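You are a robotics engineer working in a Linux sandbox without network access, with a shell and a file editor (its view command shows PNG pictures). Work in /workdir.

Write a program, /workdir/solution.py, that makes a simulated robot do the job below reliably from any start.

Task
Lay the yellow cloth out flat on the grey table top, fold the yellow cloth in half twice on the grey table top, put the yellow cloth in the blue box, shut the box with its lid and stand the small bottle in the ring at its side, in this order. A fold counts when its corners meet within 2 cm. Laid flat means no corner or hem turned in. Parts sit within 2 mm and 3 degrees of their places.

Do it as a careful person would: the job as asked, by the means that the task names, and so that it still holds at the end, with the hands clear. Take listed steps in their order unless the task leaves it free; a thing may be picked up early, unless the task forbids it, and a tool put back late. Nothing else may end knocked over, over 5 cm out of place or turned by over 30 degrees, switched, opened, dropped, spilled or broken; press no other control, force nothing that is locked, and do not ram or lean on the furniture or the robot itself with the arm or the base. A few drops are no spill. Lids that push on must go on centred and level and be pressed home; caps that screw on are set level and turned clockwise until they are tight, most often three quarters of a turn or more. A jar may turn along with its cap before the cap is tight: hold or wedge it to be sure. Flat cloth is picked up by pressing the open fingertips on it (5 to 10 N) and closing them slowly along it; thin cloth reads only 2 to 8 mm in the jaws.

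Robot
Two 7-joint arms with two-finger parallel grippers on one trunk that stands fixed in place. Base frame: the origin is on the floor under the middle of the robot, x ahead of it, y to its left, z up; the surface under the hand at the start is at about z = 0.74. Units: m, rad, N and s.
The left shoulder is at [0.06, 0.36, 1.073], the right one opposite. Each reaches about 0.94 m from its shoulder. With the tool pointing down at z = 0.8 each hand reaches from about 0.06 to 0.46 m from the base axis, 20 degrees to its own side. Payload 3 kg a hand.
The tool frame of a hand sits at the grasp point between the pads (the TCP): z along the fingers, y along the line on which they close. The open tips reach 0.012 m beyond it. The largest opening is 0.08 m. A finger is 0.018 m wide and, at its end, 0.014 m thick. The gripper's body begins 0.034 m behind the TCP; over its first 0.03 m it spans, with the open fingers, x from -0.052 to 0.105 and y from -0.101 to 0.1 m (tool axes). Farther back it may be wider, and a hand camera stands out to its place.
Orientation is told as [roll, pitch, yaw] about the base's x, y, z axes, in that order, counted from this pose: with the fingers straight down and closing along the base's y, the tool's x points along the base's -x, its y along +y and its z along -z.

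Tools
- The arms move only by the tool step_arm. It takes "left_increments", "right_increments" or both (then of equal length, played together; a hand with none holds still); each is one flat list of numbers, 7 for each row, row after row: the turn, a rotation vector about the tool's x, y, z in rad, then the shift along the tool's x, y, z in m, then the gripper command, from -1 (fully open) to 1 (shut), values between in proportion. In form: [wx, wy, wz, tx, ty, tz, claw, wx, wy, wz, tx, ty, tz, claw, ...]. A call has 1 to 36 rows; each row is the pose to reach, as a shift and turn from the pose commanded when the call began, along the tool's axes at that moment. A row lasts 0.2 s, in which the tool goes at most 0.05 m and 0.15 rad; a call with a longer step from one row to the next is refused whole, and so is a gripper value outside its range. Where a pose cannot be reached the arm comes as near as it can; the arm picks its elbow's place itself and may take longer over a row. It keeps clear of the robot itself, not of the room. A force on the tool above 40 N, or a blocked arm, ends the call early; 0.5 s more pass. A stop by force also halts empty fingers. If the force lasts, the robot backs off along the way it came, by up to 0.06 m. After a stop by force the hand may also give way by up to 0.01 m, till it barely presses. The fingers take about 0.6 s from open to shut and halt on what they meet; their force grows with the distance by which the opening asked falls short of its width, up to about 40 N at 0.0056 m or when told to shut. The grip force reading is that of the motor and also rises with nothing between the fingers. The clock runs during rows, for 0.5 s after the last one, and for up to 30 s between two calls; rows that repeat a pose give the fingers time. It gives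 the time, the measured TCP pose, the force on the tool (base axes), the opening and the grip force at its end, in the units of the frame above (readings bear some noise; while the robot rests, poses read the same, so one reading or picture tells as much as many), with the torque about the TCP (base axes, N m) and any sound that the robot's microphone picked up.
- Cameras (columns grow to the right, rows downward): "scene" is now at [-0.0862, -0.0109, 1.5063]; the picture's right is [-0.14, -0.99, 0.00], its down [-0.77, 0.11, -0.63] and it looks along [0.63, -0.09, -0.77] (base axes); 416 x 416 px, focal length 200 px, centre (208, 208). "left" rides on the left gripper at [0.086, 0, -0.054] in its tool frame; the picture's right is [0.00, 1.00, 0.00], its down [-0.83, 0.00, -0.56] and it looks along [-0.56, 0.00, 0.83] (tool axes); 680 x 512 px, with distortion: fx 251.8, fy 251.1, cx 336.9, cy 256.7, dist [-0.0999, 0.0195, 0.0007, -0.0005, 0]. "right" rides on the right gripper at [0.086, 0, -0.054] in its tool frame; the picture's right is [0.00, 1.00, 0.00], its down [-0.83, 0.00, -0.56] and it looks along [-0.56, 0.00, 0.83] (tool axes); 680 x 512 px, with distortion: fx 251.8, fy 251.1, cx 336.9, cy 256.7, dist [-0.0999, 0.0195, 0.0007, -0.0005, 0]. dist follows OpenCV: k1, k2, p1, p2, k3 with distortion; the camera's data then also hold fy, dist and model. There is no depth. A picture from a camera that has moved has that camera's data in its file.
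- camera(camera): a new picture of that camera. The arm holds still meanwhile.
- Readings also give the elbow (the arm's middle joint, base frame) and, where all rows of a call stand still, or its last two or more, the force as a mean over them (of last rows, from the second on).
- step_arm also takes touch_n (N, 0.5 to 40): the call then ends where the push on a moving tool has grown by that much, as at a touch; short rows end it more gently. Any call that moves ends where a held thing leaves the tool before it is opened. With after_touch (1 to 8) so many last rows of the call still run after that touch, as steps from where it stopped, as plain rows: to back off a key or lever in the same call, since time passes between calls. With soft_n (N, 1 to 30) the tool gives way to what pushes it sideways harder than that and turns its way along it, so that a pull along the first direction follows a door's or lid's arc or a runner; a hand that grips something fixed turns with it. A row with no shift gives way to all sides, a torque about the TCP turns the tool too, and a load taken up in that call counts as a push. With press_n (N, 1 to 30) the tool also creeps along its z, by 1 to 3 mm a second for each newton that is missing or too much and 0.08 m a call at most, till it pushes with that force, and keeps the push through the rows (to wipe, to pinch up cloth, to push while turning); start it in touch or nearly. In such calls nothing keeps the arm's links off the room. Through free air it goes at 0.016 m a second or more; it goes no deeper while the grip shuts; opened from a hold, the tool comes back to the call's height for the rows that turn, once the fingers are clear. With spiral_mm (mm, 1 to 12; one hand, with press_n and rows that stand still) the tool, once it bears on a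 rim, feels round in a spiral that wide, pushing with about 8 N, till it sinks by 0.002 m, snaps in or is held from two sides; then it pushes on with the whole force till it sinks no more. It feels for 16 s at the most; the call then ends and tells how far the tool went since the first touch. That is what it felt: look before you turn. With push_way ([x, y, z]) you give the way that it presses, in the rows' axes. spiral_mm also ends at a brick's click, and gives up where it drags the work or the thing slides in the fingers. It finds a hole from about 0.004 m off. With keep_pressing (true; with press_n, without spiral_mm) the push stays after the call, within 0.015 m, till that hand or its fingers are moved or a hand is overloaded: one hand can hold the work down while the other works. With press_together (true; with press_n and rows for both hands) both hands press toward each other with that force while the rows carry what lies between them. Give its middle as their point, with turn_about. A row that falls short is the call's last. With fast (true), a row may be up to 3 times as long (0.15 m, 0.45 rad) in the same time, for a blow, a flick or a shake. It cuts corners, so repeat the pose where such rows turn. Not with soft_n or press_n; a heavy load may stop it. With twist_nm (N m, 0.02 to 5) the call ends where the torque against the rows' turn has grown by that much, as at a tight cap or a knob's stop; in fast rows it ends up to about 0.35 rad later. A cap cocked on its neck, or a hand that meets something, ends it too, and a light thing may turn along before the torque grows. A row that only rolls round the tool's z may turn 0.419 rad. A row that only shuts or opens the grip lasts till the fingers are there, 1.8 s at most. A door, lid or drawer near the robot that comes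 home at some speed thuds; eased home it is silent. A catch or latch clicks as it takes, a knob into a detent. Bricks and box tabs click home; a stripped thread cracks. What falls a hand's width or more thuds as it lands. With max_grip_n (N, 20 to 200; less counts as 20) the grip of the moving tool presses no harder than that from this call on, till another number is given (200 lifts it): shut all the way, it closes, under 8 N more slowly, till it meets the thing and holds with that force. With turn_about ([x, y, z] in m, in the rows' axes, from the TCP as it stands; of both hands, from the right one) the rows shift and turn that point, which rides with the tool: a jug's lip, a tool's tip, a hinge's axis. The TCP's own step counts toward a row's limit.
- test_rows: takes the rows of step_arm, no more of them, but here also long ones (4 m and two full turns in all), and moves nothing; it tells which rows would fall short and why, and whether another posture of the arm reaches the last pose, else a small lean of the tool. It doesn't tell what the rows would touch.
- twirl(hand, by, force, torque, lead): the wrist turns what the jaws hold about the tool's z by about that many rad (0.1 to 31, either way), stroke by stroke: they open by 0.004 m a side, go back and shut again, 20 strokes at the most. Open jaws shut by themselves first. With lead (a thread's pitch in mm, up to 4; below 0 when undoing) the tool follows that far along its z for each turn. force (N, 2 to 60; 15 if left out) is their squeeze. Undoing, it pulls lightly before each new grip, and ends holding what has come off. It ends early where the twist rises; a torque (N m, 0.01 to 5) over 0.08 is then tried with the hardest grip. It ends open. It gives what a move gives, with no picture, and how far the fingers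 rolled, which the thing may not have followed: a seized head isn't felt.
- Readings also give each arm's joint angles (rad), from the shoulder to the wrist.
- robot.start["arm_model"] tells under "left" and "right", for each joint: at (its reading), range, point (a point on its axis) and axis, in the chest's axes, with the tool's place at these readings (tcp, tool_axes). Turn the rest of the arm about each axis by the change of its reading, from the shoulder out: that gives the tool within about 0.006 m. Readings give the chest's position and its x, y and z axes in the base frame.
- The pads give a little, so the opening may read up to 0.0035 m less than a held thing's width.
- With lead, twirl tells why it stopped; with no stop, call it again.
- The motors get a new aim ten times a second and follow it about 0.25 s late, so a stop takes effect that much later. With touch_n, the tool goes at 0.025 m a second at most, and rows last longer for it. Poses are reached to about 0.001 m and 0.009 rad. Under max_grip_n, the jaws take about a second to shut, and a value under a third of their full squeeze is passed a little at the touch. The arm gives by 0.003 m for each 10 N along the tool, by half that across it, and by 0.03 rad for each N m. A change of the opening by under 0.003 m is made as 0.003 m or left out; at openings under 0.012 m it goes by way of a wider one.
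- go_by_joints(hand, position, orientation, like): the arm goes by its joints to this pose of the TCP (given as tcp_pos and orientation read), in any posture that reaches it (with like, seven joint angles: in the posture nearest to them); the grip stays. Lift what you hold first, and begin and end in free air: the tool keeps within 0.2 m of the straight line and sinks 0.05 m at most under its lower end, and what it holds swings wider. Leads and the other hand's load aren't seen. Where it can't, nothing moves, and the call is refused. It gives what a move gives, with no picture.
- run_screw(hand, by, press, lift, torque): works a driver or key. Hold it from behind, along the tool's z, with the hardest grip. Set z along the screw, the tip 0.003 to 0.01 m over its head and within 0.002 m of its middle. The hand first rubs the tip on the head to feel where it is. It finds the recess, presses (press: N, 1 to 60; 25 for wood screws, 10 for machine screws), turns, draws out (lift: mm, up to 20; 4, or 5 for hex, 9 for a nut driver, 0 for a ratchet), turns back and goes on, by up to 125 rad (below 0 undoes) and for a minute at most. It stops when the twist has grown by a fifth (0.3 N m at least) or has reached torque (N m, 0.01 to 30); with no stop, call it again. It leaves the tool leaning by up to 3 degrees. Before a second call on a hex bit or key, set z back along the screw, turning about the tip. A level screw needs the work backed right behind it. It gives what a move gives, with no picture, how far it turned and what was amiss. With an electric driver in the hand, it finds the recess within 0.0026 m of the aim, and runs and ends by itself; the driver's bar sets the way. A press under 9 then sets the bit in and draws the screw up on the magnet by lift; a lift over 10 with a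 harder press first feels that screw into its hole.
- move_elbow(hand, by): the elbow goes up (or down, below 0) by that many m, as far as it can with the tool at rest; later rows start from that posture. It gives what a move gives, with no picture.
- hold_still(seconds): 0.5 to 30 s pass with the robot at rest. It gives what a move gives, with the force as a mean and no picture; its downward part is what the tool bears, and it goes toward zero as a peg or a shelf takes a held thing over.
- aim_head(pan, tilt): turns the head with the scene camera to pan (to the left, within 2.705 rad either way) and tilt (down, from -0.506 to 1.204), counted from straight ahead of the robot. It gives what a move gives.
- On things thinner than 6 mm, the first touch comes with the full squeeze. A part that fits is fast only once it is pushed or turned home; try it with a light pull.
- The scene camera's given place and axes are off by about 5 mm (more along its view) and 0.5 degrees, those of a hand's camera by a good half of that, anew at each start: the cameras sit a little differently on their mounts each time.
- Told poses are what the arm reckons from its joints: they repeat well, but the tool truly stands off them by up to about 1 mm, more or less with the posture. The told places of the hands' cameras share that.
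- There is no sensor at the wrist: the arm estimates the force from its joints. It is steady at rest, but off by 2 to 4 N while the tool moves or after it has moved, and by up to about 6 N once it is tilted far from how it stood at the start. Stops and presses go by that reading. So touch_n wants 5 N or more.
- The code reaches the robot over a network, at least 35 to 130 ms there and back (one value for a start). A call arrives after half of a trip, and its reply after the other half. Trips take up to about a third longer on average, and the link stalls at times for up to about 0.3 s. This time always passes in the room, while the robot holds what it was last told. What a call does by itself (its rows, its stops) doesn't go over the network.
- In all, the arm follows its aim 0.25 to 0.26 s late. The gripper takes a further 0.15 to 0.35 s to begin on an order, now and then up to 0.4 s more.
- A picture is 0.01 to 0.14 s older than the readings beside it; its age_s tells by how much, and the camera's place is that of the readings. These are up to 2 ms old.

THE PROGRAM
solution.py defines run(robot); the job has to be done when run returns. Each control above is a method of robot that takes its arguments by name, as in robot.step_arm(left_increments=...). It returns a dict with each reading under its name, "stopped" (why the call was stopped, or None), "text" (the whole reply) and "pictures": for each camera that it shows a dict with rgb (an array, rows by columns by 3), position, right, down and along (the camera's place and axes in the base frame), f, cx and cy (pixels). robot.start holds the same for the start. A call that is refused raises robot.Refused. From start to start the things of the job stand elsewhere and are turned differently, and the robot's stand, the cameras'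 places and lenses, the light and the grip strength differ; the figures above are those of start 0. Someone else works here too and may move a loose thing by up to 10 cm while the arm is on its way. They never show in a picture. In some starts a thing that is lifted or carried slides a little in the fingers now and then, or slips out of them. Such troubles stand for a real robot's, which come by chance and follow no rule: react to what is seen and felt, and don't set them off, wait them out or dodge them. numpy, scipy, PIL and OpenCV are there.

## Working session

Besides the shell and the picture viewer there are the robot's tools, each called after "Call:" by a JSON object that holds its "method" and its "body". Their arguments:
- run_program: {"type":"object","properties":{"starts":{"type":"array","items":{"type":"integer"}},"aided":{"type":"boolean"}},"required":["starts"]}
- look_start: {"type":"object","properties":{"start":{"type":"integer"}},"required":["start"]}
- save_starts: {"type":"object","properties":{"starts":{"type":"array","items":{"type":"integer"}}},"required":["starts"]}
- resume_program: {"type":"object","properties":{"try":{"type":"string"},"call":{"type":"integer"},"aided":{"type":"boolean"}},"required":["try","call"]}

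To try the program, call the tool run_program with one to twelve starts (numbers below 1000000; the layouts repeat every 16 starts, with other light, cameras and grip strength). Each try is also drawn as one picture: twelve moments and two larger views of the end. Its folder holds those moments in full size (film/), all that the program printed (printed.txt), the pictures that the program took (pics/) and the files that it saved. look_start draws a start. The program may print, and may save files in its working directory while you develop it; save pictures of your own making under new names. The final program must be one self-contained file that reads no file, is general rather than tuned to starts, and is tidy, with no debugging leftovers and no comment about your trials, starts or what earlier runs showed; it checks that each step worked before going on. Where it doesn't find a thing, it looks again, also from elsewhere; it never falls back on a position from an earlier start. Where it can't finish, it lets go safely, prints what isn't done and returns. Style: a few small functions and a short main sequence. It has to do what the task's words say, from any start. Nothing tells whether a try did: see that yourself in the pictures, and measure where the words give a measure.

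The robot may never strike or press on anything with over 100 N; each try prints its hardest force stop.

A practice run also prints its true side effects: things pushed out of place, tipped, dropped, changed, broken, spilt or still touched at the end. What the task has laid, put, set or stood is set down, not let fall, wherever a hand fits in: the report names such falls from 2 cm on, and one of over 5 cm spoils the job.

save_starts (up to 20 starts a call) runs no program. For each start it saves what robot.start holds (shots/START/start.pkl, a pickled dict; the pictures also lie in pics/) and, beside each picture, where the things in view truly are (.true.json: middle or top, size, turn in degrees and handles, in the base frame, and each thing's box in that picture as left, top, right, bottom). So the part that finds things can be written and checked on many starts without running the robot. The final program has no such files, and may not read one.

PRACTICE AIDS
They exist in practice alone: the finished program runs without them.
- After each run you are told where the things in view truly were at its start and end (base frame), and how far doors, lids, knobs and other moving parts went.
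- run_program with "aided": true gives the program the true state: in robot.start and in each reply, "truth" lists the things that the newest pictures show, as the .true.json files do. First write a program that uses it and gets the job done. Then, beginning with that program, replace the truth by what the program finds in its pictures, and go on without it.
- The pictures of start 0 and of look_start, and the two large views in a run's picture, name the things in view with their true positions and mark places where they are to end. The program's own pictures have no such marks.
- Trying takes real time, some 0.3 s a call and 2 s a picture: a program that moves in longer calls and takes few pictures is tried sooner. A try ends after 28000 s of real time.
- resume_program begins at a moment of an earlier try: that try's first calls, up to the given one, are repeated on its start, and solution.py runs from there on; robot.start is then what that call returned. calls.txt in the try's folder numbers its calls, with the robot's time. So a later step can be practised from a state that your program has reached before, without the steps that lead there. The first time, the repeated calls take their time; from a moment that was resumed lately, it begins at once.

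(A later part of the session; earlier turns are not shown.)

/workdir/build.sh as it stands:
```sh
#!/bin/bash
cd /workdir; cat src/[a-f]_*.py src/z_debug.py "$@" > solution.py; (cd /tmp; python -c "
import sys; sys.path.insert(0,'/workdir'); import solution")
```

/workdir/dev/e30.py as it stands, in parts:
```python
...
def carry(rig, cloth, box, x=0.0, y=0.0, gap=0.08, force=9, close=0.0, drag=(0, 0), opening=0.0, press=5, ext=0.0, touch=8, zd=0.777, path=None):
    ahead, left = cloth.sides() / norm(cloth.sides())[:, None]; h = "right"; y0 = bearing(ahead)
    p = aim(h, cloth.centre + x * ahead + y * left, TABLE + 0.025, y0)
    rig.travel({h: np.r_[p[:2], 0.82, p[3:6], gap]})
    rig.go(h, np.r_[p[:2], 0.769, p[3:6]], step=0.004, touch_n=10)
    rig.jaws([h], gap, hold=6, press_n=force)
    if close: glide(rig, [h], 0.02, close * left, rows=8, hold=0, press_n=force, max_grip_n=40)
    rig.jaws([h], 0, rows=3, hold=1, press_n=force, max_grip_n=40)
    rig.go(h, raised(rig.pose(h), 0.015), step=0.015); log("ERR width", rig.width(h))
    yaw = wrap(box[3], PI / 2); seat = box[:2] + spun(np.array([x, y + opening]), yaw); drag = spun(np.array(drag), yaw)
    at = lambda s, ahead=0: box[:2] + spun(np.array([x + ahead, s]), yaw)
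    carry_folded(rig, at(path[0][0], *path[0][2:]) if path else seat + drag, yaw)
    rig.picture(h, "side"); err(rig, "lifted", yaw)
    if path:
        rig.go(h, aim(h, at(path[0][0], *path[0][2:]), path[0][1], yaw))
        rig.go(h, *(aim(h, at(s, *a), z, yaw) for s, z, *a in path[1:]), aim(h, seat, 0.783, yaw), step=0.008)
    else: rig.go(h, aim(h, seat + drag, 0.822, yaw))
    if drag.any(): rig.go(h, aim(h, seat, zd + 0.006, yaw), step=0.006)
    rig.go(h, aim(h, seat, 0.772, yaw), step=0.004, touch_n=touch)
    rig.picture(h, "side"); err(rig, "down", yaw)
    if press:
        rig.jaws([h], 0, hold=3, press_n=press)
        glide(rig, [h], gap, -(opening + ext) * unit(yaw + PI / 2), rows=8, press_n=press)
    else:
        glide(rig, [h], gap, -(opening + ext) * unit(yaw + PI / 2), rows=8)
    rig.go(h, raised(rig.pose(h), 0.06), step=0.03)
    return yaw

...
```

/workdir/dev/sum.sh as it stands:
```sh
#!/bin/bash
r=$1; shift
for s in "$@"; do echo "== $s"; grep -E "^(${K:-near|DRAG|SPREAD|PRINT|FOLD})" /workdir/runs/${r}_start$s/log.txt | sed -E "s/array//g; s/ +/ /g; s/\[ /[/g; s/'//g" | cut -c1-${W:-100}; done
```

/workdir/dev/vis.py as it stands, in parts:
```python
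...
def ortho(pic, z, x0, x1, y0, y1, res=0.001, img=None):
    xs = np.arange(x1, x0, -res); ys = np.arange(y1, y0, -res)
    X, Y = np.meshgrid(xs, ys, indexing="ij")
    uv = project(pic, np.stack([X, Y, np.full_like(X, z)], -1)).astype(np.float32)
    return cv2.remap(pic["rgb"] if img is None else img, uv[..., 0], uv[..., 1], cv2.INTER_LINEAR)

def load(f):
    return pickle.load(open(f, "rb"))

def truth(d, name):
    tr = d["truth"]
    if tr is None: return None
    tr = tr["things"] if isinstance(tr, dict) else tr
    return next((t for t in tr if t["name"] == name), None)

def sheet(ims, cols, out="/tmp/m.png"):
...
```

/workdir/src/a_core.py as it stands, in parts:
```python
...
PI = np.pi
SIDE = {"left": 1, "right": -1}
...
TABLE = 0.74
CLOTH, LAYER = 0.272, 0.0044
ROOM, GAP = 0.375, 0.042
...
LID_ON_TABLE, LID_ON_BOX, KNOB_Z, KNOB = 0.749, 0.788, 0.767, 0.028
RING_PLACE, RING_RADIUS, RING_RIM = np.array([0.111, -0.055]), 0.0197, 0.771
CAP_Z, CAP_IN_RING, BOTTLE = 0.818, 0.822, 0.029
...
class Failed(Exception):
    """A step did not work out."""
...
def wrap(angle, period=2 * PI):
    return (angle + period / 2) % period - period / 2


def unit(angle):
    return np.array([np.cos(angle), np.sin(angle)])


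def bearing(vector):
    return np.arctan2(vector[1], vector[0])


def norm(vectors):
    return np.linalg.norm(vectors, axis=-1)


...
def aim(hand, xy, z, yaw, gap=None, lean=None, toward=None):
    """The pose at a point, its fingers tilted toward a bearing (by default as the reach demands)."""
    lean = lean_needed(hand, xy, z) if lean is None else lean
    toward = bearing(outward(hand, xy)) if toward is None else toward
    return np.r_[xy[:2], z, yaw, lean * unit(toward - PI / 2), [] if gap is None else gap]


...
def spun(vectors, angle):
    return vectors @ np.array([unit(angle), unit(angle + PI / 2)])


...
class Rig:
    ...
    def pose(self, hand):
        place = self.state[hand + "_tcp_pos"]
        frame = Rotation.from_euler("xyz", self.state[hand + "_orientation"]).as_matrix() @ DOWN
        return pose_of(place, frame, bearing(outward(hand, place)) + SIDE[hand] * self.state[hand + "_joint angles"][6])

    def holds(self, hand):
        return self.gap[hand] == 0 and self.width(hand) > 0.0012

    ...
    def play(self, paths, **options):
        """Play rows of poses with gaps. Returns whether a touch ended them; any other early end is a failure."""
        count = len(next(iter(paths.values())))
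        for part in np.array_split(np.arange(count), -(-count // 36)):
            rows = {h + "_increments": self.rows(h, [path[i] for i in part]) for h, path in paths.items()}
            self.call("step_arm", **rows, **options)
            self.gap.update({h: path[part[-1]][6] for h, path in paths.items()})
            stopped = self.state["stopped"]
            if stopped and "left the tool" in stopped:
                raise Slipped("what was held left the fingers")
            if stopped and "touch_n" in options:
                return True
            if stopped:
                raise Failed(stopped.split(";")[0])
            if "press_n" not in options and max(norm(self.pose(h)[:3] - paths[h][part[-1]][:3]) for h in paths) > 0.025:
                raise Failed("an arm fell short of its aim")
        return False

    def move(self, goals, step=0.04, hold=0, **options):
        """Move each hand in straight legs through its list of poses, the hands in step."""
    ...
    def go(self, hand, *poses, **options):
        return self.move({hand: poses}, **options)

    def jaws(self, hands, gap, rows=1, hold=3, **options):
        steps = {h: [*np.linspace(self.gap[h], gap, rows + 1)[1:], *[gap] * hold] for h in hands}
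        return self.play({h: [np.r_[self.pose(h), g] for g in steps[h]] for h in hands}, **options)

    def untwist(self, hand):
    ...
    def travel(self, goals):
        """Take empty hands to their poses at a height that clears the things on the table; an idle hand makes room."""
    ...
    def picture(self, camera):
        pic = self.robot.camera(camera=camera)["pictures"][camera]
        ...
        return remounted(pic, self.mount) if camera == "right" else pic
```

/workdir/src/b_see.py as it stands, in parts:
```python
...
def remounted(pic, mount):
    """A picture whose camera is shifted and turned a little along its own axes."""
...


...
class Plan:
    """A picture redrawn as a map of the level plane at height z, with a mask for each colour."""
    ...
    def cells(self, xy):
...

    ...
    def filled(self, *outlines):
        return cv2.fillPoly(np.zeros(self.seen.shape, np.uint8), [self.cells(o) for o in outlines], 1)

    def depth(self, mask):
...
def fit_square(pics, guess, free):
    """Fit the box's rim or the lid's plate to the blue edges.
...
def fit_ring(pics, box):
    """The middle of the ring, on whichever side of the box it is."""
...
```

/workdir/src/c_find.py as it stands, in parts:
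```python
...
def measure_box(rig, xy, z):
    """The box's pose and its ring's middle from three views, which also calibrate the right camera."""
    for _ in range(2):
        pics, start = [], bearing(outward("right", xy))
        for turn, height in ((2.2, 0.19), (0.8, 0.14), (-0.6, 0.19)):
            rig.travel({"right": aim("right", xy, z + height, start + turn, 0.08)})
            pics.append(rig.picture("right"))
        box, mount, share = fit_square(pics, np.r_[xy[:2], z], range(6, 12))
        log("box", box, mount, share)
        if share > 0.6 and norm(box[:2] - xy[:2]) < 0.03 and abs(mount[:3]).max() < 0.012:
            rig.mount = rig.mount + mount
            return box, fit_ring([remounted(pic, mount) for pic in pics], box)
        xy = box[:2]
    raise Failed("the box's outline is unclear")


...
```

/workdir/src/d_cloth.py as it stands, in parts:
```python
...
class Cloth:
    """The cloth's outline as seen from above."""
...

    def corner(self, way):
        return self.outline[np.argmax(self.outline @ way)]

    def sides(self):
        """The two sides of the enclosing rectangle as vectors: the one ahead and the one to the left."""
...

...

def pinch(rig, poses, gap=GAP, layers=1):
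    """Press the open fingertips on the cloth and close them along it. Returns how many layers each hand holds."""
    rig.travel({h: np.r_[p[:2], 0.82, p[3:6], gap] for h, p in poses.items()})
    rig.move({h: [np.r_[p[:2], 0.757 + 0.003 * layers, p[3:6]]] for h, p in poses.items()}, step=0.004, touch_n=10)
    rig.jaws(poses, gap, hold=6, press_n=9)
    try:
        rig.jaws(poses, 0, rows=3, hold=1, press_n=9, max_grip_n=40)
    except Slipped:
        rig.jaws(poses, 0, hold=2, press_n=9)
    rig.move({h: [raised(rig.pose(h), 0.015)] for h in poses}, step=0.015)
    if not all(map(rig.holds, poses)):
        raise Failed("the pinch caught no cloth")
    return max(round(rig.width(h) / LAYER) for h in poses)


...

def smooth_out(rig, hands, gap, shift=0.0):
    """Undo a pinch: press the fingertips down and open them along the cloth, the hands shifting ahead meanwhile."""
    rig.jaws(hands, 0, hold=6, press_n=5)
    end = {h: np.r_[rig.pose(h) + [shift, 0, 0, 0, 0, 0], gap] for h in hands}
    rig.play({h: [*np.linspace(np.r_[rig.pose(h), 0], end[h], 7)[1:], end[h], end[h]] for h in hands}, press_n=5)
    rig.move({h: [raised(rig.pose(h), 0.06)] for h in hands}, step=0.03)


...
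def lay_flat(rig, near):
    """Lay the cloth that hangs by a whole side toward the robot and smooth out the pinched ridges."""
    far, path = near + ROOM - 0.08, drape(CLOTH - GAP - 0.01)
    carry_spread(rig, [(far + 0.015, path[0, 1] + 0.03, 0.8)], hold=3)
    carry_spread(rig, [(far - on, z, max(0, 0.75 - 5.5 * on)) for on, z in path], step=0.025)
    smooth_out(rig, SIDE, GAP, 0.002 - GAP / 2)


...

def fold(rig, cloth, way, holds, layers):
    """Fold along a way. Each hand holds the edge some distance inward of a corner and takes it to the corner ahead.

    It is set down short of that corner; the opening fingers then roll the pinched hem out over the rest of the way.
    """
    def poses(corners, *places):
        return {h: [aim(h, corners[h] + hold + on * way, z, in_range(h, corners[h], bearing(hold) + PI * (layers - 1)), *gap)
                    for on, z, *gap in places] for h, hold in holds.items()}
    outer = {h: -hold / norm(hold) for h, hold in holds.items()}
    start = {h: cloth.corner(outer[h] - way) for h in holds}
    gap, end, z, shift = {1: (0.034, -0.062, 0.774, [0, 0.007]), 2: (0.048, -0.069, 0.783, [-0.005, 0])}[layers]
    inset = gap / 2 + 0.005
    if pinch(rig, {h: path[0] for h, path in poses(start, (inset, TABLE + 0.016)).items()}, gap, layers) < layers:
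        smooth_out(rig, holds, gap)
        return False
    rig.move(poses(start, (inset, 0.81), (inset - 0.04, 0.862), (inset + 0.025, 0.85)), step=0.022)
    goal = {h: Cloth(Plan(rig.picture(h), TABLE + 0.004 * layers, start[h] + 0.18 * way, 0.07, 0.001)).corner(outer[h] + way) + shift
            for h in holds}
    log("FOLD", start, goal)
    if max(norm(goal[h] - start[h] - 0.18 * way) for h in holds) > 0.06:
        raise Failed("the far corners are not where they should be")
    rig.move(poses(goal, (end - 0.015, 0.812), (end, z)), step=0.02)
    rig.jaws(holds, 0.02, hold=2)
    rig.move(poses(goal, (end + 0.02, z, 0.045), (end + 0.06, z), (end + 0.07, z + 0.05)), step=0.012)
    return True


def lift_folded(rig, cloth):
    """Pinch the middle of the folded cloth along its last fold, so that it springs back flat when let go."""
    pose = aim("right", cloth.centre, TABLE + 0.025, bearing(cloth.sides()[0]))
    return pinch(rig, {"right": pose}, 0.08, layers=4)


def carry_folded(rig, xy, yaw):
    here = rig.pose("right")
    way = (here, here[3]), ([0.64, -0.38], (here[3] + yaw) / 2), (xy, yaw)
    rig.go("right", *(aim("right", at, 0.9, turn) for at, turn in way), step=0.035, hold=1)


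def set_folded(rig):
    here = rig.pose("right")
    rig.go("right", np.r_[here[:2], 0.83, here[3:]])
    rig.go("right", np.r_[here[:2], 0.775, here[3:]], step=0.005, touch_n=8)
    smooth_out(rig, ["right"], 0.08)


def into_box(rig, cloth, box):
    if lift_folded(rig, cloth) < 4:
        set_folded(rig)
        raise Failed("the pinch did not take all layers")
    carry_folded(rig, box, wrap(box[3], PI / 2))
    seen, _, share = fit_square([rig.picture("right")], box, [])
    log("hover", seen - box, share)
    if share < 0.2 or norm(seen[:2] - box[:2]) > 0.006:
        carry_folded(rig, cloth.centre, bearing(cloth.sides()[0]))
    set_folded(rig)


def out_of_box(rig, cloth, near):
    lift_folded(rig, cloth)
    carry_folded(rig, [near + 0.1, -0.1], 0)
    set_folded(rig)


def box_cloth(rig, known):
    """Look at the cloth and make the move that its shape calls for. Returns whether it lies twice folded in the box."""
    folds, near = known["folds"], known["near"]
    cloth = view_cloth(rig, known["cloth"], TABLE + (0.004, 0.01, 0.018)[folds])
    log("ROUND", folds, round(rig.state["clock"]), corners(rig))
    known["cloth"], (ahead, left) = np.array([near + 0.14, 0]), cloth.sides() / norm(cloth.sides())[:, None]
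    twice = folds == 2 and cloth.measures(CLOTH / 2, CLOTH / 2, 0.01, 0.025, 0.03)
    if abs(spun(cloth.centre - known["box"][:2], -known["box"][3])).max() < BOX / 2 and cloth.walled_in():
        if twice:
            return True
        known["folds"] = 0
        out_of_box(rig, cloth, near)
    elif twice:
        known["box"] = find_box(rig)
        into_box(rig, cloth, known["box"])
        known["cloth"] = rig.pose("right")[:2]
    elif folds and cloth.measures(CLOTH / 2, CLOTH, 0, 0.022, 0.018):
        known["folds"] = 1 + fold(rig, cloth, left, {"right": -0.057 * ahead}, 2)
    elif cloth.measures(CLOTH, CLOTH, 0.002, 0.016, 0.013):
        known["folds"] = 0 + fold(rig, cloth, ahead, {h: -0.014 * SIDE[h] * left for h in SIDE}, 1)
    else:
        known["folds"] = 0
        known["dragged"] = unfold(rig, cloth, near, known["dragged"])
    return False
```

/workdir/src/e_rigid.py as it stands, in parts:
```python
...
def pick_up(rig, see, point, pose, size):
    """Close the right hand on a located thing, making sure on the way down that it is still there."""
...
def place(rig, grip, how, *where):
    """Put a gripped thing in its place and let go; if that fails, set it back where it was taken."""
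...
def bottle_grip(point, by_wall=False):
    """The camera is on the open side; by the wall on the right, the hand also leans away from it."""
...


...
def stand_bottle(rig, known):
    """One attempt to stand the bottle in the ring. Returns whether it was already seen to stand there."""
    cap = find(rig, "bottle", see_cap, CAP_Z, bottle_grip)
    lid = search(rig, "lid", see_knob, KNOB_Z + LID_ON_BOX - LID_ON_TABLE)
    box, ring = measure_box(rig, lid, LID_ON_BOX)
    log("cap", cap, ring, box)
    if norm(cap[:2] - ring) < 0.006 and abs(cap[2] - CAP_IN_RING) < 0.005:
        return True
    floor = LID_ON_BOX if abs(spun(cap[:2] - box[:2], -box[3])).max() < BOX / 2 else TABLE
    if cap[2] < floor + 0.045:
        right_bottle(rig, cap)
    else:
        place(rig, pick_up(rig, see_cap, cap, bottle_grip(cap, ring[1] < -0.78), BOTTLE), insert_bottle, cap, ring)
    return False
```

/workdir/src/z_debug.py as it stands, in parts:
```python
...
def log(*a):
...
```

View /tmp/m.png

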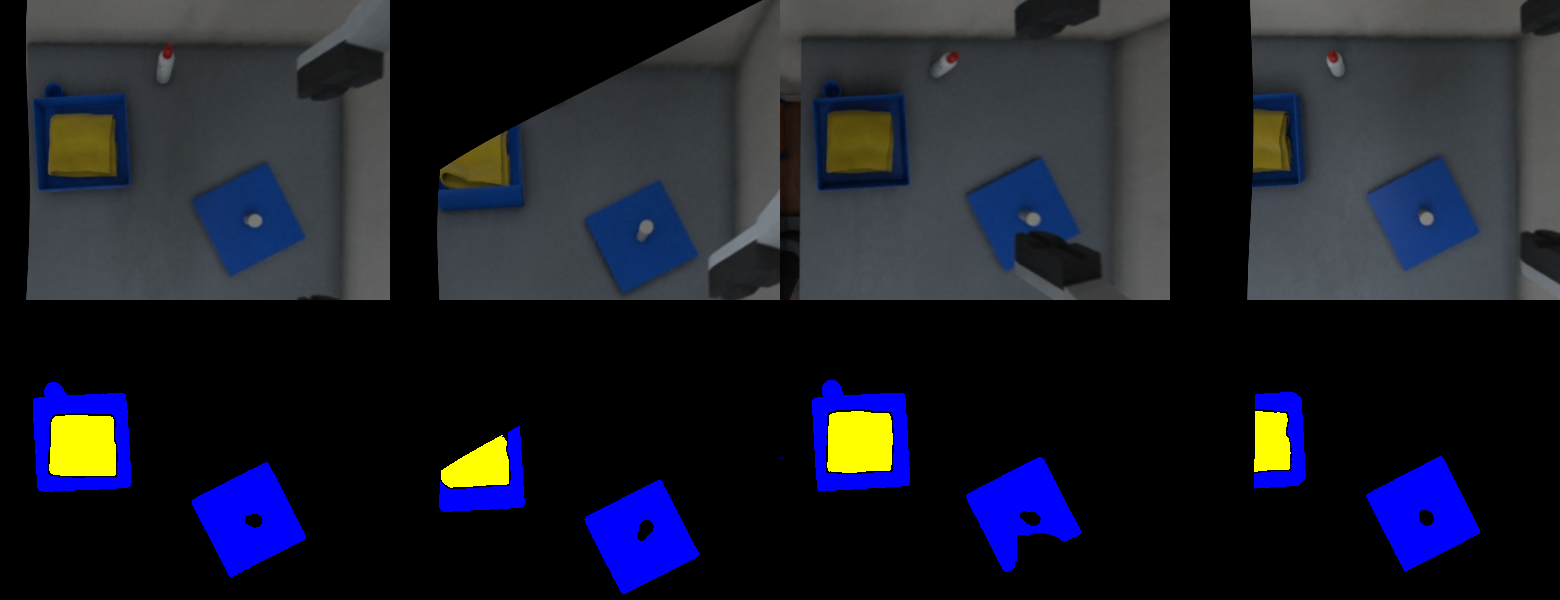

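```bash
cd /workdir && python - <<'E'
def sub(p, *pairs):
    s=open(p).read()
    for a,b in zip(pairs[::2],pairs[1::2]):
        assert a in s, (p,a)
        s=s.replace(a,b)
    open(p,'w').write(s)
sub('src/b_see.py','''        return cv2.fillPoly(np.zeros(self.seen.shape, np.uint8), [self.cells(o) for o in outlines], 1)
''','''        mask = np.zeros(self.seen.shape, np.uint8)
        for outline in outlines:
            cv2.fillPoly(mask, [self.cells(outline)], 1)
        return mask
''')
sub('src/a_core.py','''if stopped and "touch_n" in options:''','''if stopped and {"touch_n", "spiral_mm"} & set(options):''',
'''    def jaws(self, hands, gap, rows=1, hold=3, **options):
        steps = {h: [*np.linspace(self.gap[h], gap, rows + 1)[1:], *[gap] * hold] for h in hands}
        return self.play({h: [np.r_[self.pose(h), g] for g in steps[h]] for h in hands}, **options)
''','''    def jaws(self, hands, gap, rows=1, hold=3, shift=(0, 0), **options):
        """Open or shut the jaws over some rows, in which the hands may also shift along the table."""
        shares = np.r_[np.arange(1, rows + 1) / rows, np.ones(hold)]
        return self.play({h: [np.r_[self.pose(h), self.gap[h]] + share * np.r_[shift, 0, 0, 0, 0, gap - self.gap[h]]
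                              for share in shares] for h in hands}, **options)
''')
sub('src/c_find.py','''    """The box's pose and its ring's middle from three views, which also calibrate the right camera."""''',
'''    """The box's pose from three views, which also calibrate the right camera, and these views."""''',
'''return box, fit_ring([remounted(pic, mount) for pic in pics], box)''','''return box, [remounted(pic, mount) for pic in pics]''')
sub('src/e_rigid.py','''    box, ring = measure_box(rig, lid, LID_ON_BOX)
    log("cap", cap, ring, box)
    if norm(cap[:2] - ring) < 0.006 and abs(cap[2] - CAP_IN_RING) < 0.005:
        return True
''','''    box, pics = measure_box(rig, lid, LID_ON_BOX)
    off = min(norm(box[:2] + spun(RING_PLACE, box[3] + side * PI / 2) - cap[:2]) for side in range(4))
    log("cap", cap, off, box)
    if off < 0.006 and abs(cap[2] - CAP_IN_RING) < 0.005:
        return True
''','''        place(rig, pick_up(rig, see_cap, cap, bottle_grip(cap, ring[1]''','''        ring = fit_ring(pics, box)
        log("ring", ring)
        place(rig, pick_up(rig, see_cap, cap, bottle_grip(cap, ring[1]''')
p='src/d_cloth.py'
sub(p,'''    def corner(self, way):
        return self.outline[np.argmax(self.outline @ way)]
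''','''    def corner(self, *ways):
        """Where the two edges meet that face these ways."""
        tip = self.outline[np.argmax(self.outline @ sum(ways))]
        edges = self.outline[norm(self.outline - tip) < 0.02]
        return sum(way * np.mean(np.sort(edges @ way)[-len(edges) // 3:]) for way in ways)
''',
'''def pinch(rig, poses, gap=GAP, layers=1):''','''def pinch(rig, poses, gap=GAP, layers=1, force=9):''',
'''hold=6, press_n=9)''','''hold=6, press_n=force)''','''hold=1, press_n=9, max''','''hold=1, press_n=force, max''','''hold=2, press_n=9)''','''hold=2, press_n=force)''',
'''def smooth_out(rig, hands, gap, shift=0.0):
    """Undo a pinch: press the fingertips down and open them along the cloth, the hands shifting ahead meanwhile."""
    rig.jaws(hands, 0, hold=6, press_n=5)
    end = {h: np.r_[rig.pose(h) + [shift, 0, 0, 0, 0, 0], gap] for h in hands}
    rig.play({h: [*np.linspace(np.r_[rig.pose(h), 0], end[h], 7)[1:], end[h], end[h]] for h in hands}, press_n=5)
''','''def smooth_out(rig, hands, gap, shift=(0, 0), force=5):
    """Undo a pinch: press the fingertips down and open them along the cloth."""
    rig.jaws(hands, 0, hold=5, press_n=force)
    rig.jaws(hands, gap, rows=7, hold=2, shift=shift, press_n=force)
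''','''smooth_out(rig, SIDE, GAP, 0.002 - GAP / 2)''','''smooth_out(rig, SIDE, GAP, (0.002 - GAP / 2, 0))''')
s=open(p).read()
a=s.index('    outer = {h: -hold'); b=s.index('    rig.move(poses(goal, (end - 0.015')
s=s[:a]+'''    def far_corners(on):
        return {h: Cloth(Plan(rig.picture(h), cloth.plan.z, start[h] + on * way, 0.065, 0.0005)).corner(outer[h], way) for h in holds}
    outer = {h: -hold / norm(hold) for h, hold in holds.items()}
    start = {h: cloth.corner(outer[h], -way) for h in holds}
    gap, end, z, shift = FOLDS[layers]
    inset, slide = gap / 2 + 0.006, 0.108
    rig.travel({h: path[0] for h, path in poses(start, (inset + 0.025 + slide, 0.85, gap)).items()})
    before = far_corners(CLOTH)
    if pinch(rig, {h: path[0] for h, path in poses(start, (inset, TABLE + 0.016)).items()}, gap, layers) < layers:
        smooth_out(rig, holds, gap)
        return False
    rig.move(poses(start, (inset, 0.81), (inset - 0.04, 0.862), (inset + 0.025, 0.85)), step=0.022, hold=1)
    slid = {h: corner - before[h] for h, corner in far_corners(CLOTH - slide).items()}
    goal = {h: cloth.corner(outer[h], way) + slid[h] + shift for h in holds}
    log("FOLD", start, goal, slid)
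    if max(norm(slid[h] + slide * way) for h in holds) > 0.05:
        raise Failed("the far corners are not where they should be")
'''+s[b:]
s=s.replace('''def fold(rig, cloth, way''','''FOLDS = {1: (0.034, -0.063, 0.774, [0, 0.005]), 2: (0.048, -0.07, 0.783, [-0.005, 0])}


def fold(rig, cloth, way''')
a=s.index('def lift_folded'); b=s.index('def box_cloth')
s=s[:a]+'''def lift_folded(rig, cloth):
    """Pinch all layers of the folded cloth into a ridge beside its last fold."""
    ahead, left = cloth.sides()
    xy = cloth.centre + left * (0.058 / norm(left) - 0.5)
    return pinch(rig, {"right": aim("right", xy, TABLE + 0.025, bearing(ahead))}, 0.08, layers=4, force=15)


def carry_folded(rig, xy, yaw):
    """Carry the folded cloth to just left of a place, where its open side will touch down."""
    here = rig.pose("right")
    way = (here, here[3]), ([0.64, -0.38], (here[3] + yaw) / 2), (xy[:2] + spun(np.array([0.012, 0.05]), yaw), yaw)
    rig.go("right", *(aim("right", at, 0.9, turn) for at, turn in way), step=0.035, hold=1)


def set_folded(rig, xy, yaw):
    """Lower the folded cloth with its hanging side trailing, so that no corner tucks under, and smooth it."""
    path = [aim("right", xy[:2] + spun(np.array(off), yaw), z, yaw)
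            for *off, z in ((0.012, 0.05, 0.812), (0.005, 0.025, 0.802), (0, 0, 0.783), (0, 0, 0.772))]
    rig.go("right", path[0])
    rig.go("right", *path[1:], step=0.005, touch_n=8)
    smooth_out(rig, ["right"], 0.08, -0.015 * unit(yaw + PI / 2), force=9)


def into_box(rig, cloth, box):
    if lift_folded(rig, cloth) < 4:
        return smooth_out(rig, ["right"], 0.08, force=9)
    xy, yaw = box, wrap(box[3], PI / 2)
    carry_folded(rig, xy, yaw)
    seen, _, share = fit_square([rig.picture("right")], box, [])
    log("hover", seen - box, share)
    if share < 0.2 or norm(seen[:2] - box[:2]) > 0.006:
        xy, yaw = cloth.centre, bearing(cloth.sides()[0])
        carry_folded(rig, xy, yaw)
    set_folded(rig, xy, yaw)


def out_of_box(rig, cloth, near):
    lift_folded(rig, cloth)
    carry_folded(rig, np.array([near + 0.12, -0.05]), 0)
    set_folded(rig, np.array([near + 0.12, -0.05]), 0)


'''+s[b:]
open(p,'w').write(s)
E
grep -n "gap\[hand\] == 0\|gap\[h\] == 0" src/*.py; grep -E " pinch " runs/080_start*/log.txt | awk '{print}' | grep -v " L \[" | grep -E "w=0.00[0-9]" | head -0; for s in 0 1 3 7; do awk '/^ROUND 1/{f=1} f&&/ pinch /{p=$0} f&&p&&!/ pinch /{match(p,/R \[[^]]*\]/); a=substr(p,RSTART,RLENGTH); match(p,/w=[0-9.]+ gf=[0-9]+/); print a, substr(p,RSTART,RLENGTH); p=""; f=0}' runs/080_start$s/log.txt; done
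```

```text
src/a_core.py:128:        return self.gap[hand] == 0 and self.width(hand) > 0.0012
src/f_main.py:11:        shut = [hand for hand in SIDE if rig.gap[hand] == 0]
R [ 0.707 -0.109  0.767 -0.007  0.004 -0.002] w=0.0039 gf=40
R [ 0.698 -0.125  0.767 -0.007 -0.005  0.   ] w=0.004 gf=37
R [ 0.732 -0.138  0.766  0.512  0.001 -0.002] w=0.0072 gf=13
R [ 0.715 -0.096  0.766  0.049  0.002  0.004] w=0.0084 gf=37
R [ 0.714 -0.104  0.767  0.014  0.002  0.   ] w=0.0052 gf=27
R [ 0.707 -0.12   0.765  0.014 -0.     0.   ] w=0.0072 gf=29
R [ 0.703 -0.11   0.768  0.032  0.005  0.   ] w=0.008 gf=26
R [ 0.725 -0.088  0.767  0.103 -0.     0.004] w=0.0097 gf=26
R [ 0.752 -0.11   0.765  0.058 -0.004  0.002] w=0.0082 gf=23
R [ 0.708 -0.11   0.768 -0.042  0.002 -0.005] w=0.0092 gf=25
```

```bash
cd /workdir && python - <<'E'
p='src/d_cloth.py'; s=open(p).read()
s=s.replace("def pinch(rig, poses, gap=GAP, layers=1, force=9):","def pinch(rig, poses, gap=GAP, layers=1):")
s=s.replace('''    rig.travel({h: np.r_[p[:2], 0.82, p[3:6], gap]''','''    force = min(5 + 4 * layers, 15)
    rig.travel({h: np.r_[p[:2], 0.82, p[3:6], gap]''')
s=s.replace(", layers=4, force=15)",", layers=4)")
s=s.replace("inset, slide = gap / 2 + 0.006, 0.108","inset, slide = gap / 2 + 0.004 + 0.002 * layers, 0.108")
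s=s.replace("2: (0.048, -0.07,","2: (0.048, -0.072,")
open(p,'w').write(s)
E
./build.sh
```

```text
(no output)
```

Call:
{"method": "run_program", "body": {"starts": [2,4,5,8], "aided": true}}

```text
start 2: the program ran to its end; ended at 518 s after 259 calls; force stops 0; side effects: none; picture: runs/091_start2/film.png
truly, at the start (base frame, m): yellow cloth middle [0.575, -0.395, 0.758], its own corners [[0.554, -0.398, 0.743], [0.521, -0.511, 0.746], [0.656, -0.467, 0.744], [0.679, -0.354, 0.743]], 37% lying open; grey table top top [0.647, -0.153, 0.74], turned 90.0 degrees; cloth box top [0.423, -0.613, 0.744], turned -88.0 degrees; blue box middle [0.423, -0.631, 0.762], turned -88.0 degrees; blue lid middle [0.817, -0.675, 0.757], turned 21.0 degrees; small bottle middle [0.567, -0.757, 0.787], turned 131.0 degrees; folded orange t-shirt middle [0.499, -0.115, 0.771], turned -89.0 degrees; folded orange t-shirt middle [0.502, -0.11, 0.75], turned -91.0 degrees; orange t-shirt middle [0.524, 0.284, 0.766], its own corners (two of the hem, then the upper outer ends) [[0.542, 0.277, 0.741], [0.508, 0.335, 0.741], [0.486, 0.371, 0.745], [0.59, 0.211, 0.741]], the middle of its top edge [0.524, 0.399, 0.741], 24% lying open
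truly, at the end (base frame, m): yellow cloth middle [0.422, -0.605, 0.759], its own corners [[0.487, -0.544, 0.747], [0.477, -0.541, 0.753], [0.472, -0.524, 0.757], [0.479, -0.535, 0.762]], 26% lying open; grey table top top [0.647, -0.153, 0.74], turned 90.0 degrees; cloth box top [0.423, -0.613, 0.744], turned -88.0 degrees; blue box middle [0.424, -0.632, 0.762], turned -88.0 degrees; blue lid middle [0.423, -0.613, 0.796], turned -178.0 degrees; small bottle middle [0.373, -0.727, 0.791], turned 131.0 degrees; orange t-shirt middle [0.524, 0.284, 0.766], its own corners (two of the hem, then the upper outer ends) [[0.542, 0.277, 0.741], [0.508, 0.335, 0.741], [0.486, 0.371, 0.745], [0.59, 0.211, 0.741]], the middle of its top edge [0.524, 0.399, 0.741], 24% lying open; folded orange t-shirt middle [0.499, -0.115, 0.771], turned -89.0 degrees; folded orange t-shirt middle [0.502, -0.11, 0.75], turned -91.0 degrees
All done.

start 4: the program ran to its end; ended at 893 s after 378 calls; force stops 0; side effects: none; picture: runs/091_start4/film.png
truly, at the start (base frame, m): yellow cloth middle [0.488, -0.363, 0.758], its own corners [[0.465, -0.372, 0.743], [0.411, -0.449, 0.762], [0.557, -0.471, 0.744], [0.579, -0.287, 0.743]], 39% lying open; grey table top top [0.597, -0.153, 0.74], turned 90.0 degrees; cloth box top [0.375, -0.588, 0.744], turned -82.0 degrees; blue box middle [0.377, -0.606, 0.762], turned -82.0 degrees; blue lid middle [0.612, -0.602, 0.757], turned 88.0 degrees; small bottle middle [0.464, -0.783, 0.787], turned -41.0 degrees; folded orange t-shirt middle [0.449, -0.115, 0.771], turned -89.0 degrees; folded orange t-shirt middle [0.452, -0.11, 0.75], turned -91.0 degrees; orange t-shirt middle [0.474, 0.284, 0.766], its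 own corners (two of the hem, then the upper outer ends) [[0.492, 0.277, 0.741], [0.458, 0.335, 0.741], [0.436, 0.371, 0.745], [0.54, 0.211, 0.741]], the middle of its top edge [0.474, 0.399, 0.741], 24% lying open
truly, at the end (base frame, m): yellow cloth middle [0.744, 0.003, 0.743], its own corners [[0.877, 0.145, 0.744], [0.881, -0.133, 0.743], [0.605, -0.136, 0.743], [0.603, 0.139, 0.744]], 100% lying open; grey table top top [0.597, -0.153, 0.74], turned 90.0 degrees; cloth box top [0.375, -0.588, 0.744], turned -82.0 degrees; blue box middle [0.377, -0.606, 0.762], turned -82.0 degrees; blue lid middle [0.612, -0.602, 0.757], turned 88.0 degrees; small bottle middle [0.464, -0.783, 0.787], turned -41.0 degrees; orange t-shirt middle [0.474, 0.284, 0.766], its own corners (two of the hem, then the upper outer ends) [[0.492, 0.277, 0.741], [0.458, 0.335, 0.741], [0.436, 0.371, 0.745], [0.54, 0.211, 0.741]], the middle of its top edge [0.474, 0.399, 0.741], 24% lying open; folded orange t-shirt middle [0.449, -0.115, 0.771], turned -89.0 degrees; folded orange t-shirt middle [0.452, -0.11, 0.75], turned -91.0 degrees
box_cloth: the pinch caught no cloth
box_cloth: what was held left the fingers
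box_cloth: what was held left the fingers
Not done: lay the cloth flat, fold it twice and put it in the box; shut the box; stand the bottle in the ring

start 5: the program ran to its end; ended at 582 s after 308 calls; force stops 0; side effects: none; picture: runs/091_start5/film.png
truly, at the start (base frame, m): yellow cloth middle [0.549, -0.379, 0.756], its own corners [[0.525, -0.385, 0.742], [0.553, -0.503, 0.746], [0.616, -0.476, 0.744], [0.629, -0.308, 0.743]], 40% lying open; grey table top top [0.647, -0.153, 0.74], turned 90.0 degrees; cloth box top [0.404, -0.668, 0.744], turned -94.0 degrees; blue box middle [0.403, -0.686, 0.762], turned -94.0 degrees; blue lid middle [0.726, -0.623, 0.757], turned 92.0 degrees; small bottle middle [0.581, -0.8, 0.787], turned 46.0 degrees; folded orange t-shirt middle [0.499, -0.115, 0.771], turned -89.0 degrees; folded orange t-shirt middle [0.502, -0.11, 0.75], turned -91.0 degrees; orange t-shirt middle [0.524, 0.284, 0.766], its own corners (two of the hem, then the upper outer ends) [[0.542, 0.277, 0.741], [0.508, 0.335, 0.741], [0.486, 0.371, 0.745], [0.59, 0.211, 0.741]], the middle of its top edge [0.524, 0.399, 0.741], 24% lying open
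truly, at the end (base frame, m): yellow cloth middle [0.406, -0.658, 0.759], its own corners [[0.477, -0.595, 0.747], [0.46, -0.609, 0.767], [0.465, -0.595, 0.76], [0.475, -0.588, 0.754]], 26% lying open; grey table top top [0.647, -0.153, 0.74], turned 90.0 degrees; cloth box top [0.403, -0.668, 0.744], turned -93.0 degrees; blue box middle [0.402, -0.686, 0.762], turned -93.0 degrees; blue lid middle [0.402, -0.668, 0.796], turned 87.0 degrees; small bottle middle [0.341, -0.776, 0.791], turned 46.0 degrees; orange t-shirt middle [0.524, 0.284, 0.766], its own corners (two of the hem, then the upper outer ends) [[0.542, 0.277, 0.741], [0.508, 0.335, 0.741], [0.486, 0.371, 0.745], [0.59, 0.211, 0.741]], the middle of its top edge [0.524, 0.399, 0.741], 24% lying open; folded orange t-shirt middle [0.499, -0.115, 0.771], turned -89.0 degrees; folded orange t-shirt middle [0.502, -0.11, 0.75], turned -91.0 degrees
box_cloth: what was held left the fingers
shut_box: what was held left the fingers
shut_box: the thing has moved
All done.

start 8: the program ran to its end; ended at 733 s after 330 calls; force stops 0; side effects: none; picture: runs/091_start8/film.png
truly, at the start (base frame, m): yellow cloth middle [0.511, -0.365, 0.758], its own corners [[0.486, -0.365, 0.743], [0.488, -0.493, 0.746], [0.536, -0.462, 0.763], [0.599, -0.304, 0.743]], 37% lying open; grey table top top [0.647, -0.153, 0.74], turned 90.0 degrees; cloth box top [0.462, -0.658, 0.744], turned 132.0 degrees; blue box middle [0.45, -0.644, 0.762], turned 132.0 degrees; blue lid middle [0.833, -0.705, 0.757], turned -79.0 degrees; small bottle middle [0.651, -0.712, 0.787], turned -26.0 degrees; folded orange t-shirt middle [0.499, -0.115, 0.771], turned -89.0 degrees; folded orange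 t-shirt middle [0.502, -0.11, 0.75], turned -91.0 degrees; orange t-shirt middle [0.524, 0.284, 0.766], its own corners (two of the hem, then the upper outer ends) [[0.542, 0.277, 0.741], [0.508, 0.335, 0.741], [0.486, 0.371, 0.745], [0.59, 0.211, 0.741]], the middle of its top edge [0.524, 0.399, 0.741], 24% lying open
truly, at the end (base frame, m): yellow cloth middle [0.457, -0.655, 0.758], its own corners [[0.467, -0.571, 0.766], [0.457, -0.564, 0.759], [0.463, -0.566, 0.754], [0.473, -0.57, 0.748]], 25% lying open; grey table top top [0.647, -0.153, 0.74], turned 90.0 degrees; cloth box top [0.462, -0.658, 0.744], turned 131.0 degrees; blue box middle [0.45, -0.644, 0.762], turned 131.0 degrees; blue lid middle [0.461, -0.657, 0.796], turned 131.0 degrees; small bottle middle [0.43, -0.537, 0.791], turned -26.0 degrees; orange t-shirt middle [0.524, 0.284, 0.766], its own corners (two of the hem, then the upper outer ends) [[0.542, 0.277, 0.741], [0.508, 0.335, 0.741], [0.486, 0.371, 0.745], [0.59, 0.211, 0.741]], the middle of its top edge [0.524, 0.399, 0.741], 24% lying open; folded orange t-shirt middle [0.499, -0.115, 0.771], turned -89.0 degrees; folded orange t-shirt middle [0.502, -0.11, 0.75], turned -91.0 degrees
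All done.
```

```bash
cd /workdir; K="ROUND|PRINT" W=130 dev/sum.sh 091 2 4 5 8; cd dev; python f1.py ../runs/091_start* | sed -E 's/\| start.*//'
```

```text
== 2
ROUND 0 23 open 0.37 sides [115 118 123 133]
ROUND 0 70 open 0.62 sides [118 150 185 233]
ROUND 0 105 open 0.64 sides [153 166 197 210]
ROUND 0 147 open 0.76 sides [77 157 157 238]
ROUND 0 187 open 0.7 sides [102 207 216 269]
ROUND 0 234 open 1.0 sides [276 277 277 277]
ROUND 1 264 STRIP 12 13
ROUND 1 291 STRIP 10 13
ROUND 1 323 STRIP 7 13
ROUND 2 347 PACK 37 [-1 0 18] [0 -11 9] [-10 16 7] [10 -16 3]
ROUND 2 393 PACK 25 [-3 8 22] [-10 18 17] [-5 2 13] [5 -2 7]
PRINT All done.
== 4
ROUND 0 22 open 0.39 sides [94 135 142 148]
PRINT box_cloth: the pinch caught no cloth
ROUND 0 51 open 0.43 sides [93 144 156 178]
PRINT box_cloth: what was held left the fingers
ROUND 0 88 open 0.2 sides [11 52 64 114]
ROUND 0 124 open 0.41 sides [28 78 169 197]
ROUND 0 161 open 0.44 sides [94 173 173 227]
ROUND 0 206 open 0.49 sides [59 82 187 244]
ROUND 0 241 open 0.63 sides [98 217 219 271]
ROUND 0 282 open 1.0 sides [275 276 277 278]
ROUND 0 324 open 0.99 sides [276 277 277 277]
ROUND 0 365 open 1.0 sides [276 277 277 277]
ROUND 0 404 open 1.0 sides [275 276 276 277]
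ROUND 0 439 open 0.99 sides [275 276 276 277]
ROUND 0 476 open 1.0 sides [276 277 277 278]
ROUND 0 514 open 1.0 sides [275 276 276 277]
ROUND 0 557 open 1.0 sides [276 276 277 277]
ROUND 0 598 open 1.0 sides [276 277 277 277]
PRINT box_cloth: what was held left the fingers
ROUND 0 646 open 0.22 sides [12 56 67 92]
ROUND 0 687 open 0.37 sides [42 124 137 216]
ROUND 0 724 open 0.36 sides [18 155 163 208]
ROUND 0 767 open 0.45 sides [52 101 141 206]
ROUND 0 809 open 0.78 sides [123 205 254 256]
ROUND 0 851 open 1.0 sides [274 276 277 278]
PRINT Not done: lay the cloth flat, fold it twice and put it in the box; shut the box; stand the bottle in the ring
== 5
ROUND 0 24 open 0.4 sides [69 121 129 129]
PRINT box_cloth: what was held left the fingers
ROUND 0 61 open 0.26 sides [40 57 95 133]
ROUND 0 105 open 0.41 sides [134 144 156 210]
ROUND 0 145 open 0.58 sides [84 129 192 266]
ROUND 0 196 open 0.52 sides [130 172 190 190]
ROUND 0 235 open 0.6 sides [108 170 248 265]
ROUND 0 277 open 1.0 sides [276 276 277 279]
ROUND 1 308 STRIP 6 14
ROUND 1 330 STRIP 5 10
ROUND 2 359 PACK 21 [-14 -14 24] [-10 -2 16] [0 3 10] [0 -3 3]
ROUND 2 408 PACK 24 [-16 -15 27] [-12 -3 20] [0 3 14] [0 -3 7]
PRINT shut_box: what was held left the fingers
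PRINT shut_box: the thing has moved
PRINT All done.
== 8
ROUND 0 27 open 0.37 sides [57 109 128 128]
ROUND 0 64 open 0.5 sides [134 142 148 169]
ROUND 0 112 open 0.66 sides [64 184 215 223]
ROUND 0 151 open 0.55 sides [57 217 255 270]
ROUND 0 199 open 0.44 sides [122 174 174 188]
ROUND 0 238 open 0.41 sides [53 110 115 193]
ROUND 0 283 open 0.72 sides [148 186 227 265]
ROUND 0 330 open 0.69 sides [160 164 172 212]
ROUND 0 370 open 0.7 sides [99 179 262 274]
ROUND 0 408 open 0.85 sides [187 201 272 278]
ROUND 0 451 open 1.0 sides [275 276 277 277]
ROUND 1 492 STRIP 8 9
ROUND 1 518 STRIP 10 13
ROUND 2 548 PACK 17 [-1 -14 25] [-1 2 21] [-4 2 13] [4 -2 4]
ROUND 2 603 PACK 17 [-1 -3 26] [-11 4 19] [-5 2 14] [5 -2 8]
PRINT All done.Traceback (most recent call last):
  File "/workdir/dev/f1.py", line 18, in <module>
    v=np.array([float(x) for x in re.findall(r'-?\d+\.\d*',l)]).reshape(4,2)*1000
      ~~~~~~~~~~~~~~~~~~~~~~~~~~~~~~~~~~~~~~~~~~~~~~~~~~~~~~~~~~~~~~~~~^^^^^
ValueError: cannot reshape array of size 12 into shape (4,2)
```

```bash
cd /workdir/dev && sed -i 's/\.reshape(4,2)\*1000/[:8].reshape(4,2)*1000/' f1.py; python f1.py ../runs/091_start* | sed -E 's/\| start.*//'; for r in 080_start0 080_start1 080_start3 080_start7 091_start2 091_start4 091_start5 091_start8; do grep -A1 -E "^ROUND 0.* (1.0|0.9[0-9]) " ../runs/$r/log.txt | grep measures | sed -E "s/ +/ /g; s/^/$r /"; done; ls ../runs/091_start4/*view_cloth* | sed -n 8,12p; cat pinches.py | head -30
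```

```text
/091_start2 22 T-B R [2 12 15] L [-12  7 16] 
     turn -0.9 B slide R [-111  0] L [-113  0] hand move R [166  7] L [168  4] T mid R [38 0 81] L [40 -5 83]
/091_start5 24 T-B R [11 10 4] L [-1 6 7] 
     turn -0.1 B slide R [-112  0] L [-113  -1] hand move R [167  3] L [168  4] T mid R [41 0 81] L [42 0 80]
/091_start8 31 T-B R [5 7 4] L [-8 5 13] 
     turn -0.1 B slide R [-113  1] L [-109  0] hand move R [166  6] L [167  5] T mid R [39 1 79] L [40 1 82]
080_start0 measures [0.2768 0.282 ] [0.0079 0.0055 0.0054 0.0052] 0.0756 0 0
080_start0 measures [0.2783 0.2795] [0.0045 0.0035 0.005 0.0071] 0.0756 0 0
080_start0 measures [0.281 0.281] [0.0028 0.0064 0.0036 0.0028] 0.0768 0 0
080_start1 measures [0.2793 0.2801] [0.0029 0.0037 0.0052 0.0066] 0.0763 0 0
080_start1 measures [0.2809 0.2793] [0.003 0.0031 0.0036 0.0049] 0.0766 0 0
080_start3 measures [0.282 0.281] [0.0028 0.0028 0.0081 0.0064] 0.077 0 0
080_start7 measures [0.2825 0.2821] [0.0028 0.0063 0.0082 0.0029] 0.0777 0 0
091_start2 measures [0.2045 0.3533] [0.1198 0.0026 0.047 0.0336] 0.0477 184 10
091_start2 measures [0.2848 0.2812] [0.0051 0.0055 0.0091 0.003 ] 0.0774 0 0
091_start4 measures [0.283 0.2843] [0.0038 0.0037 0.0107 0.0072] 0.0782 1123 558
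091_start4 measures [0.284 0.282] [0.0036 0.0085 0.0072 0.0036] 0.0782 990 401
091_start4 measures [0.2839 0.2822] [0.0036 0.0037 0.0093 0.0071] 0.0782 1355 778
091_start4 measures [0.2837 0.2821] [0.0037 0.0037 0.0097 0.0076] 0.078 1330 733
091_start4 measures [0.282 0.283] [0.0036 0.0092 0.0076 0.0036] 0.0779 1059 471
091_start4 measures [0.283 0.2831] [0.0029 0.0037 0.0092 0.0075] 0.0783 1093 515
091_start4 measures [0.2829 0.2822] [0.0037 0.0037 0.0092 0.0071] 0.078 999 417
091_start4 measures [0.2849 0.2811] [0.0029 0.0037 0.0093 0.0082] 0.0779 729 148
091_start4 measures [0.2836 0.2811] [0.0036 0.0091 0.0075 0.0029] 0.0779 1381 802
091_start4 measures [0.282 0.283] [0.0042 0.0099 0.0067 0.0028] 0.0777 578 68
091_start5 measures [0.1575 0.3615] [0.0544 0.0198 0.0645 0.0427] 0.0405 1438 599
091_start5 measures [0.2645 0.2799] [0.0043 0. 0.1472 0.0133] 0.0474 3524 3016
091_start5 measures [0.2821 0.2812] [0.0036 0.0066 0.0037 0.003 ] 0.0775 0 0
091_start8 measures [0.1512 0.3246] [0.0281 0.0332 0.0595 0.0405] 0.0336 5187 4588
091_start8 measures [0.2827 0.2811] [0.0031 0.0064 0.007 0.0029] 0.0774 0 0
../runs/091_start4/s016_right_box_cloth-view_cloth.pkl
../runs/091_start4/s018_right_box_cloth-view_cloth.pkl
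../runs/091_start4/s020_right_box_cloth-view_cloth.pkl
../runs/091_start4/s021_right_box_cloth-view_cloth.pkl
../runs/091_start4/s022_right_box_cloth-view_cloth.pkl
import sys,re
for run in sys.argv[1:]:
    L=open(f'/workdir/runs/{run}/log.txt').read().split('\n'); print('==',run)
    rows=[]
    for l in L+['']:
        if re.match(r't=\S+ pinch ',l): rows.append(l)
        elif rows:
            if len(rows)>=4:
                out=[]
                for r in rows[-4:]:
                    t=float(r.split()[0][2:])
                    out.append((t,re.findall(r'([LR]) \[ ?(\S+) +(\S+) +(\S+) +(\S+).*?F=\[.*?, .*?, (.*?)\] w=(\S+) gf=(\S+)',r),'STOP' in r))
                s='t=%.0f dt=%.1f'%(out[-1][0],out[-2][0]-out[-3][0])
                for k in range(len(out[-1][1])):
                    a,b,c=out[-3][1][k],out[-2][1][k],out[-1][1][k]
                    s+=f' | {a[0]} ({a[1]},{a[2]}) z={a[3]} Fz={a[5]} shut z={b[3]} w={b[6]} gf={b[7]} up w={c[6]} gf={c[7]}'
                print(s,'STOP' if any(o[2] for o in out) else '', l[:40] if l.startswith('PRINT') else '')
            rows=[]
```

```bash
cd /workdir/dev && W=.2 RES=.001 python - <<'E'
from vis import *
ims=[]
for f in ['091_start4/s016*','091_start4/s018*']:
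    d=load(glob.glob('../runs/'+f)[0]); c=truth(d,'yellow cloth')['centre']; ims.append(ortho(d['pic'],0.744,c[0]-.17,c[0]+.17,c[1]-.17,c[1]+.17))
ims.append(cv2.resize(d['pic']['rgb'],(450,340)))
sheet(ims,3)
E
cd ..; for s in 2 5 8; do awk '/^ROUND 1/{f=1; print substr($0,1,30)} f&&/ pinch /{p=$0} f&&p&&!/ pinch /{match(p,/R \[[^]]*\]/); a=substr(p,RSTART,RLENGTH); match(p,/w=[0-9.]+ gf=[0-9]+/); print "   ",a, substr(p,RSTART,RLENGTH); p=""; f=0}' runs/091_start$s/log.txt; done; grep -A14 "^ROUND 1" runs/091_start5/log.txt | grep -E "pinch" | sed -E 's/ +/ /g; s/E=.*q=[^]]*\]//' | cut -c1-130
```

```text
ROUND 1 264 STRIP 12 13
    R [ 0.761 -0.107  0.763  0.035 -0.     0.004] w=0.0063 gf=8
ROUND 1 291 STRIP 10 13
    R [ 0.761 -0.113  0.764  0.028 -0.002 -0.005] w=0.006 gf=27
ROUND 1 323 STRIP 7 13
    R [ 0.762 -0.115  0.764  0.05   0.002  0.003] w=0.0086 gf=32
ROUND 1 308 STRIP 6 14
    R [ 0.769 -0.105  0.764  0.031 -0.     0.   ] w=0.0065 gf=14
ROUND 1 330 STRIP 5 10
    R [ 0.767 -0.108  0.764  0.049 -0.003 -0.   ] w=0.0091 gf=20
ROUND 1 492 STRIP 8 9
    R [ 0.763 -0.101  0.766  0.009  0.003  0.   ] w=0.0039 gf=43
ROUND 1 518 STRIP 10 13
    R [ 0.762 -0.11   0.765  0.016  0.002  0.003] w=0.0071 gf=39
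t=311.2 pinch R [ 0.765 0.028 0.9 0.034 0.028 -0.053] F=[-1.4, -0.5, -0.7] w=0.0481 gf=0  
t=312.9 pinch R [ 0.769 -0.105 0.82 0.037 0. -0.002] F=[-1.6, 0.2, -0.3] w=0.0481 gf=0  
t=316.5 pinch R [ 0.77 -0.105 0.763 0.028 0. -0.002] F=[-2.2, -1.1, 0.9] w=0.0481 gf=0  
t=318.4 pinch R [ 0.772 -0.104 0.758 0.029 0.004 -0.007] F=[-5.2, -1.7, 12.8] w=0.0479 gf=0  
t=320.8 pinch R [ 0.772 -0.104 0.758 0.032 0.004 -0.007] F=[-2.5, -0.8, 13.3] w=0.007 gf=15  
t=321.5 pinch R [ 0.769 -0.105 0.764 0.031 -0. 0. ] F=[-0.4, -0.4, -1.2] w=0.0065 gf=14  
t=332.6 pinch R [ 0.761 0.025 0.899 0.042 0.021 -0.032] F=[-1.5, -0.3, -0.7] w=0.0481 gf=0  
t=334.2 pinch R [ 0.767 -0.108 0.821 0.037 0.002 -0.004] F=[-1.5, -0.9, 1.8] w=0.0481 gf=0  
t=337.7 pinch R [ 0.768 -0.109 0.762 0.045 0. -0.002] F=[-1.5, -0.3, 1.3] w=0.0481 gf=0  
t=339.7 pinch R [ 0.769 -0.108 0.758 0.047 0.005 -0.007] F=[-3.7, -0.6, 13.1] w=0.0481 gf=0  
t=343.3 pinch R [ 0.77 -0.107 0.759 0.049 0.002 -0.009] F=[-0.4, 1.5, 13.3] w=0.0097 gf=22  
t=344.1 pinch R [ 0.767 -0.108 0.764 0.049 -0.003 -0. ] F=[-0.6, -0.2, -0.8] w=0.0091 gf=20  
```

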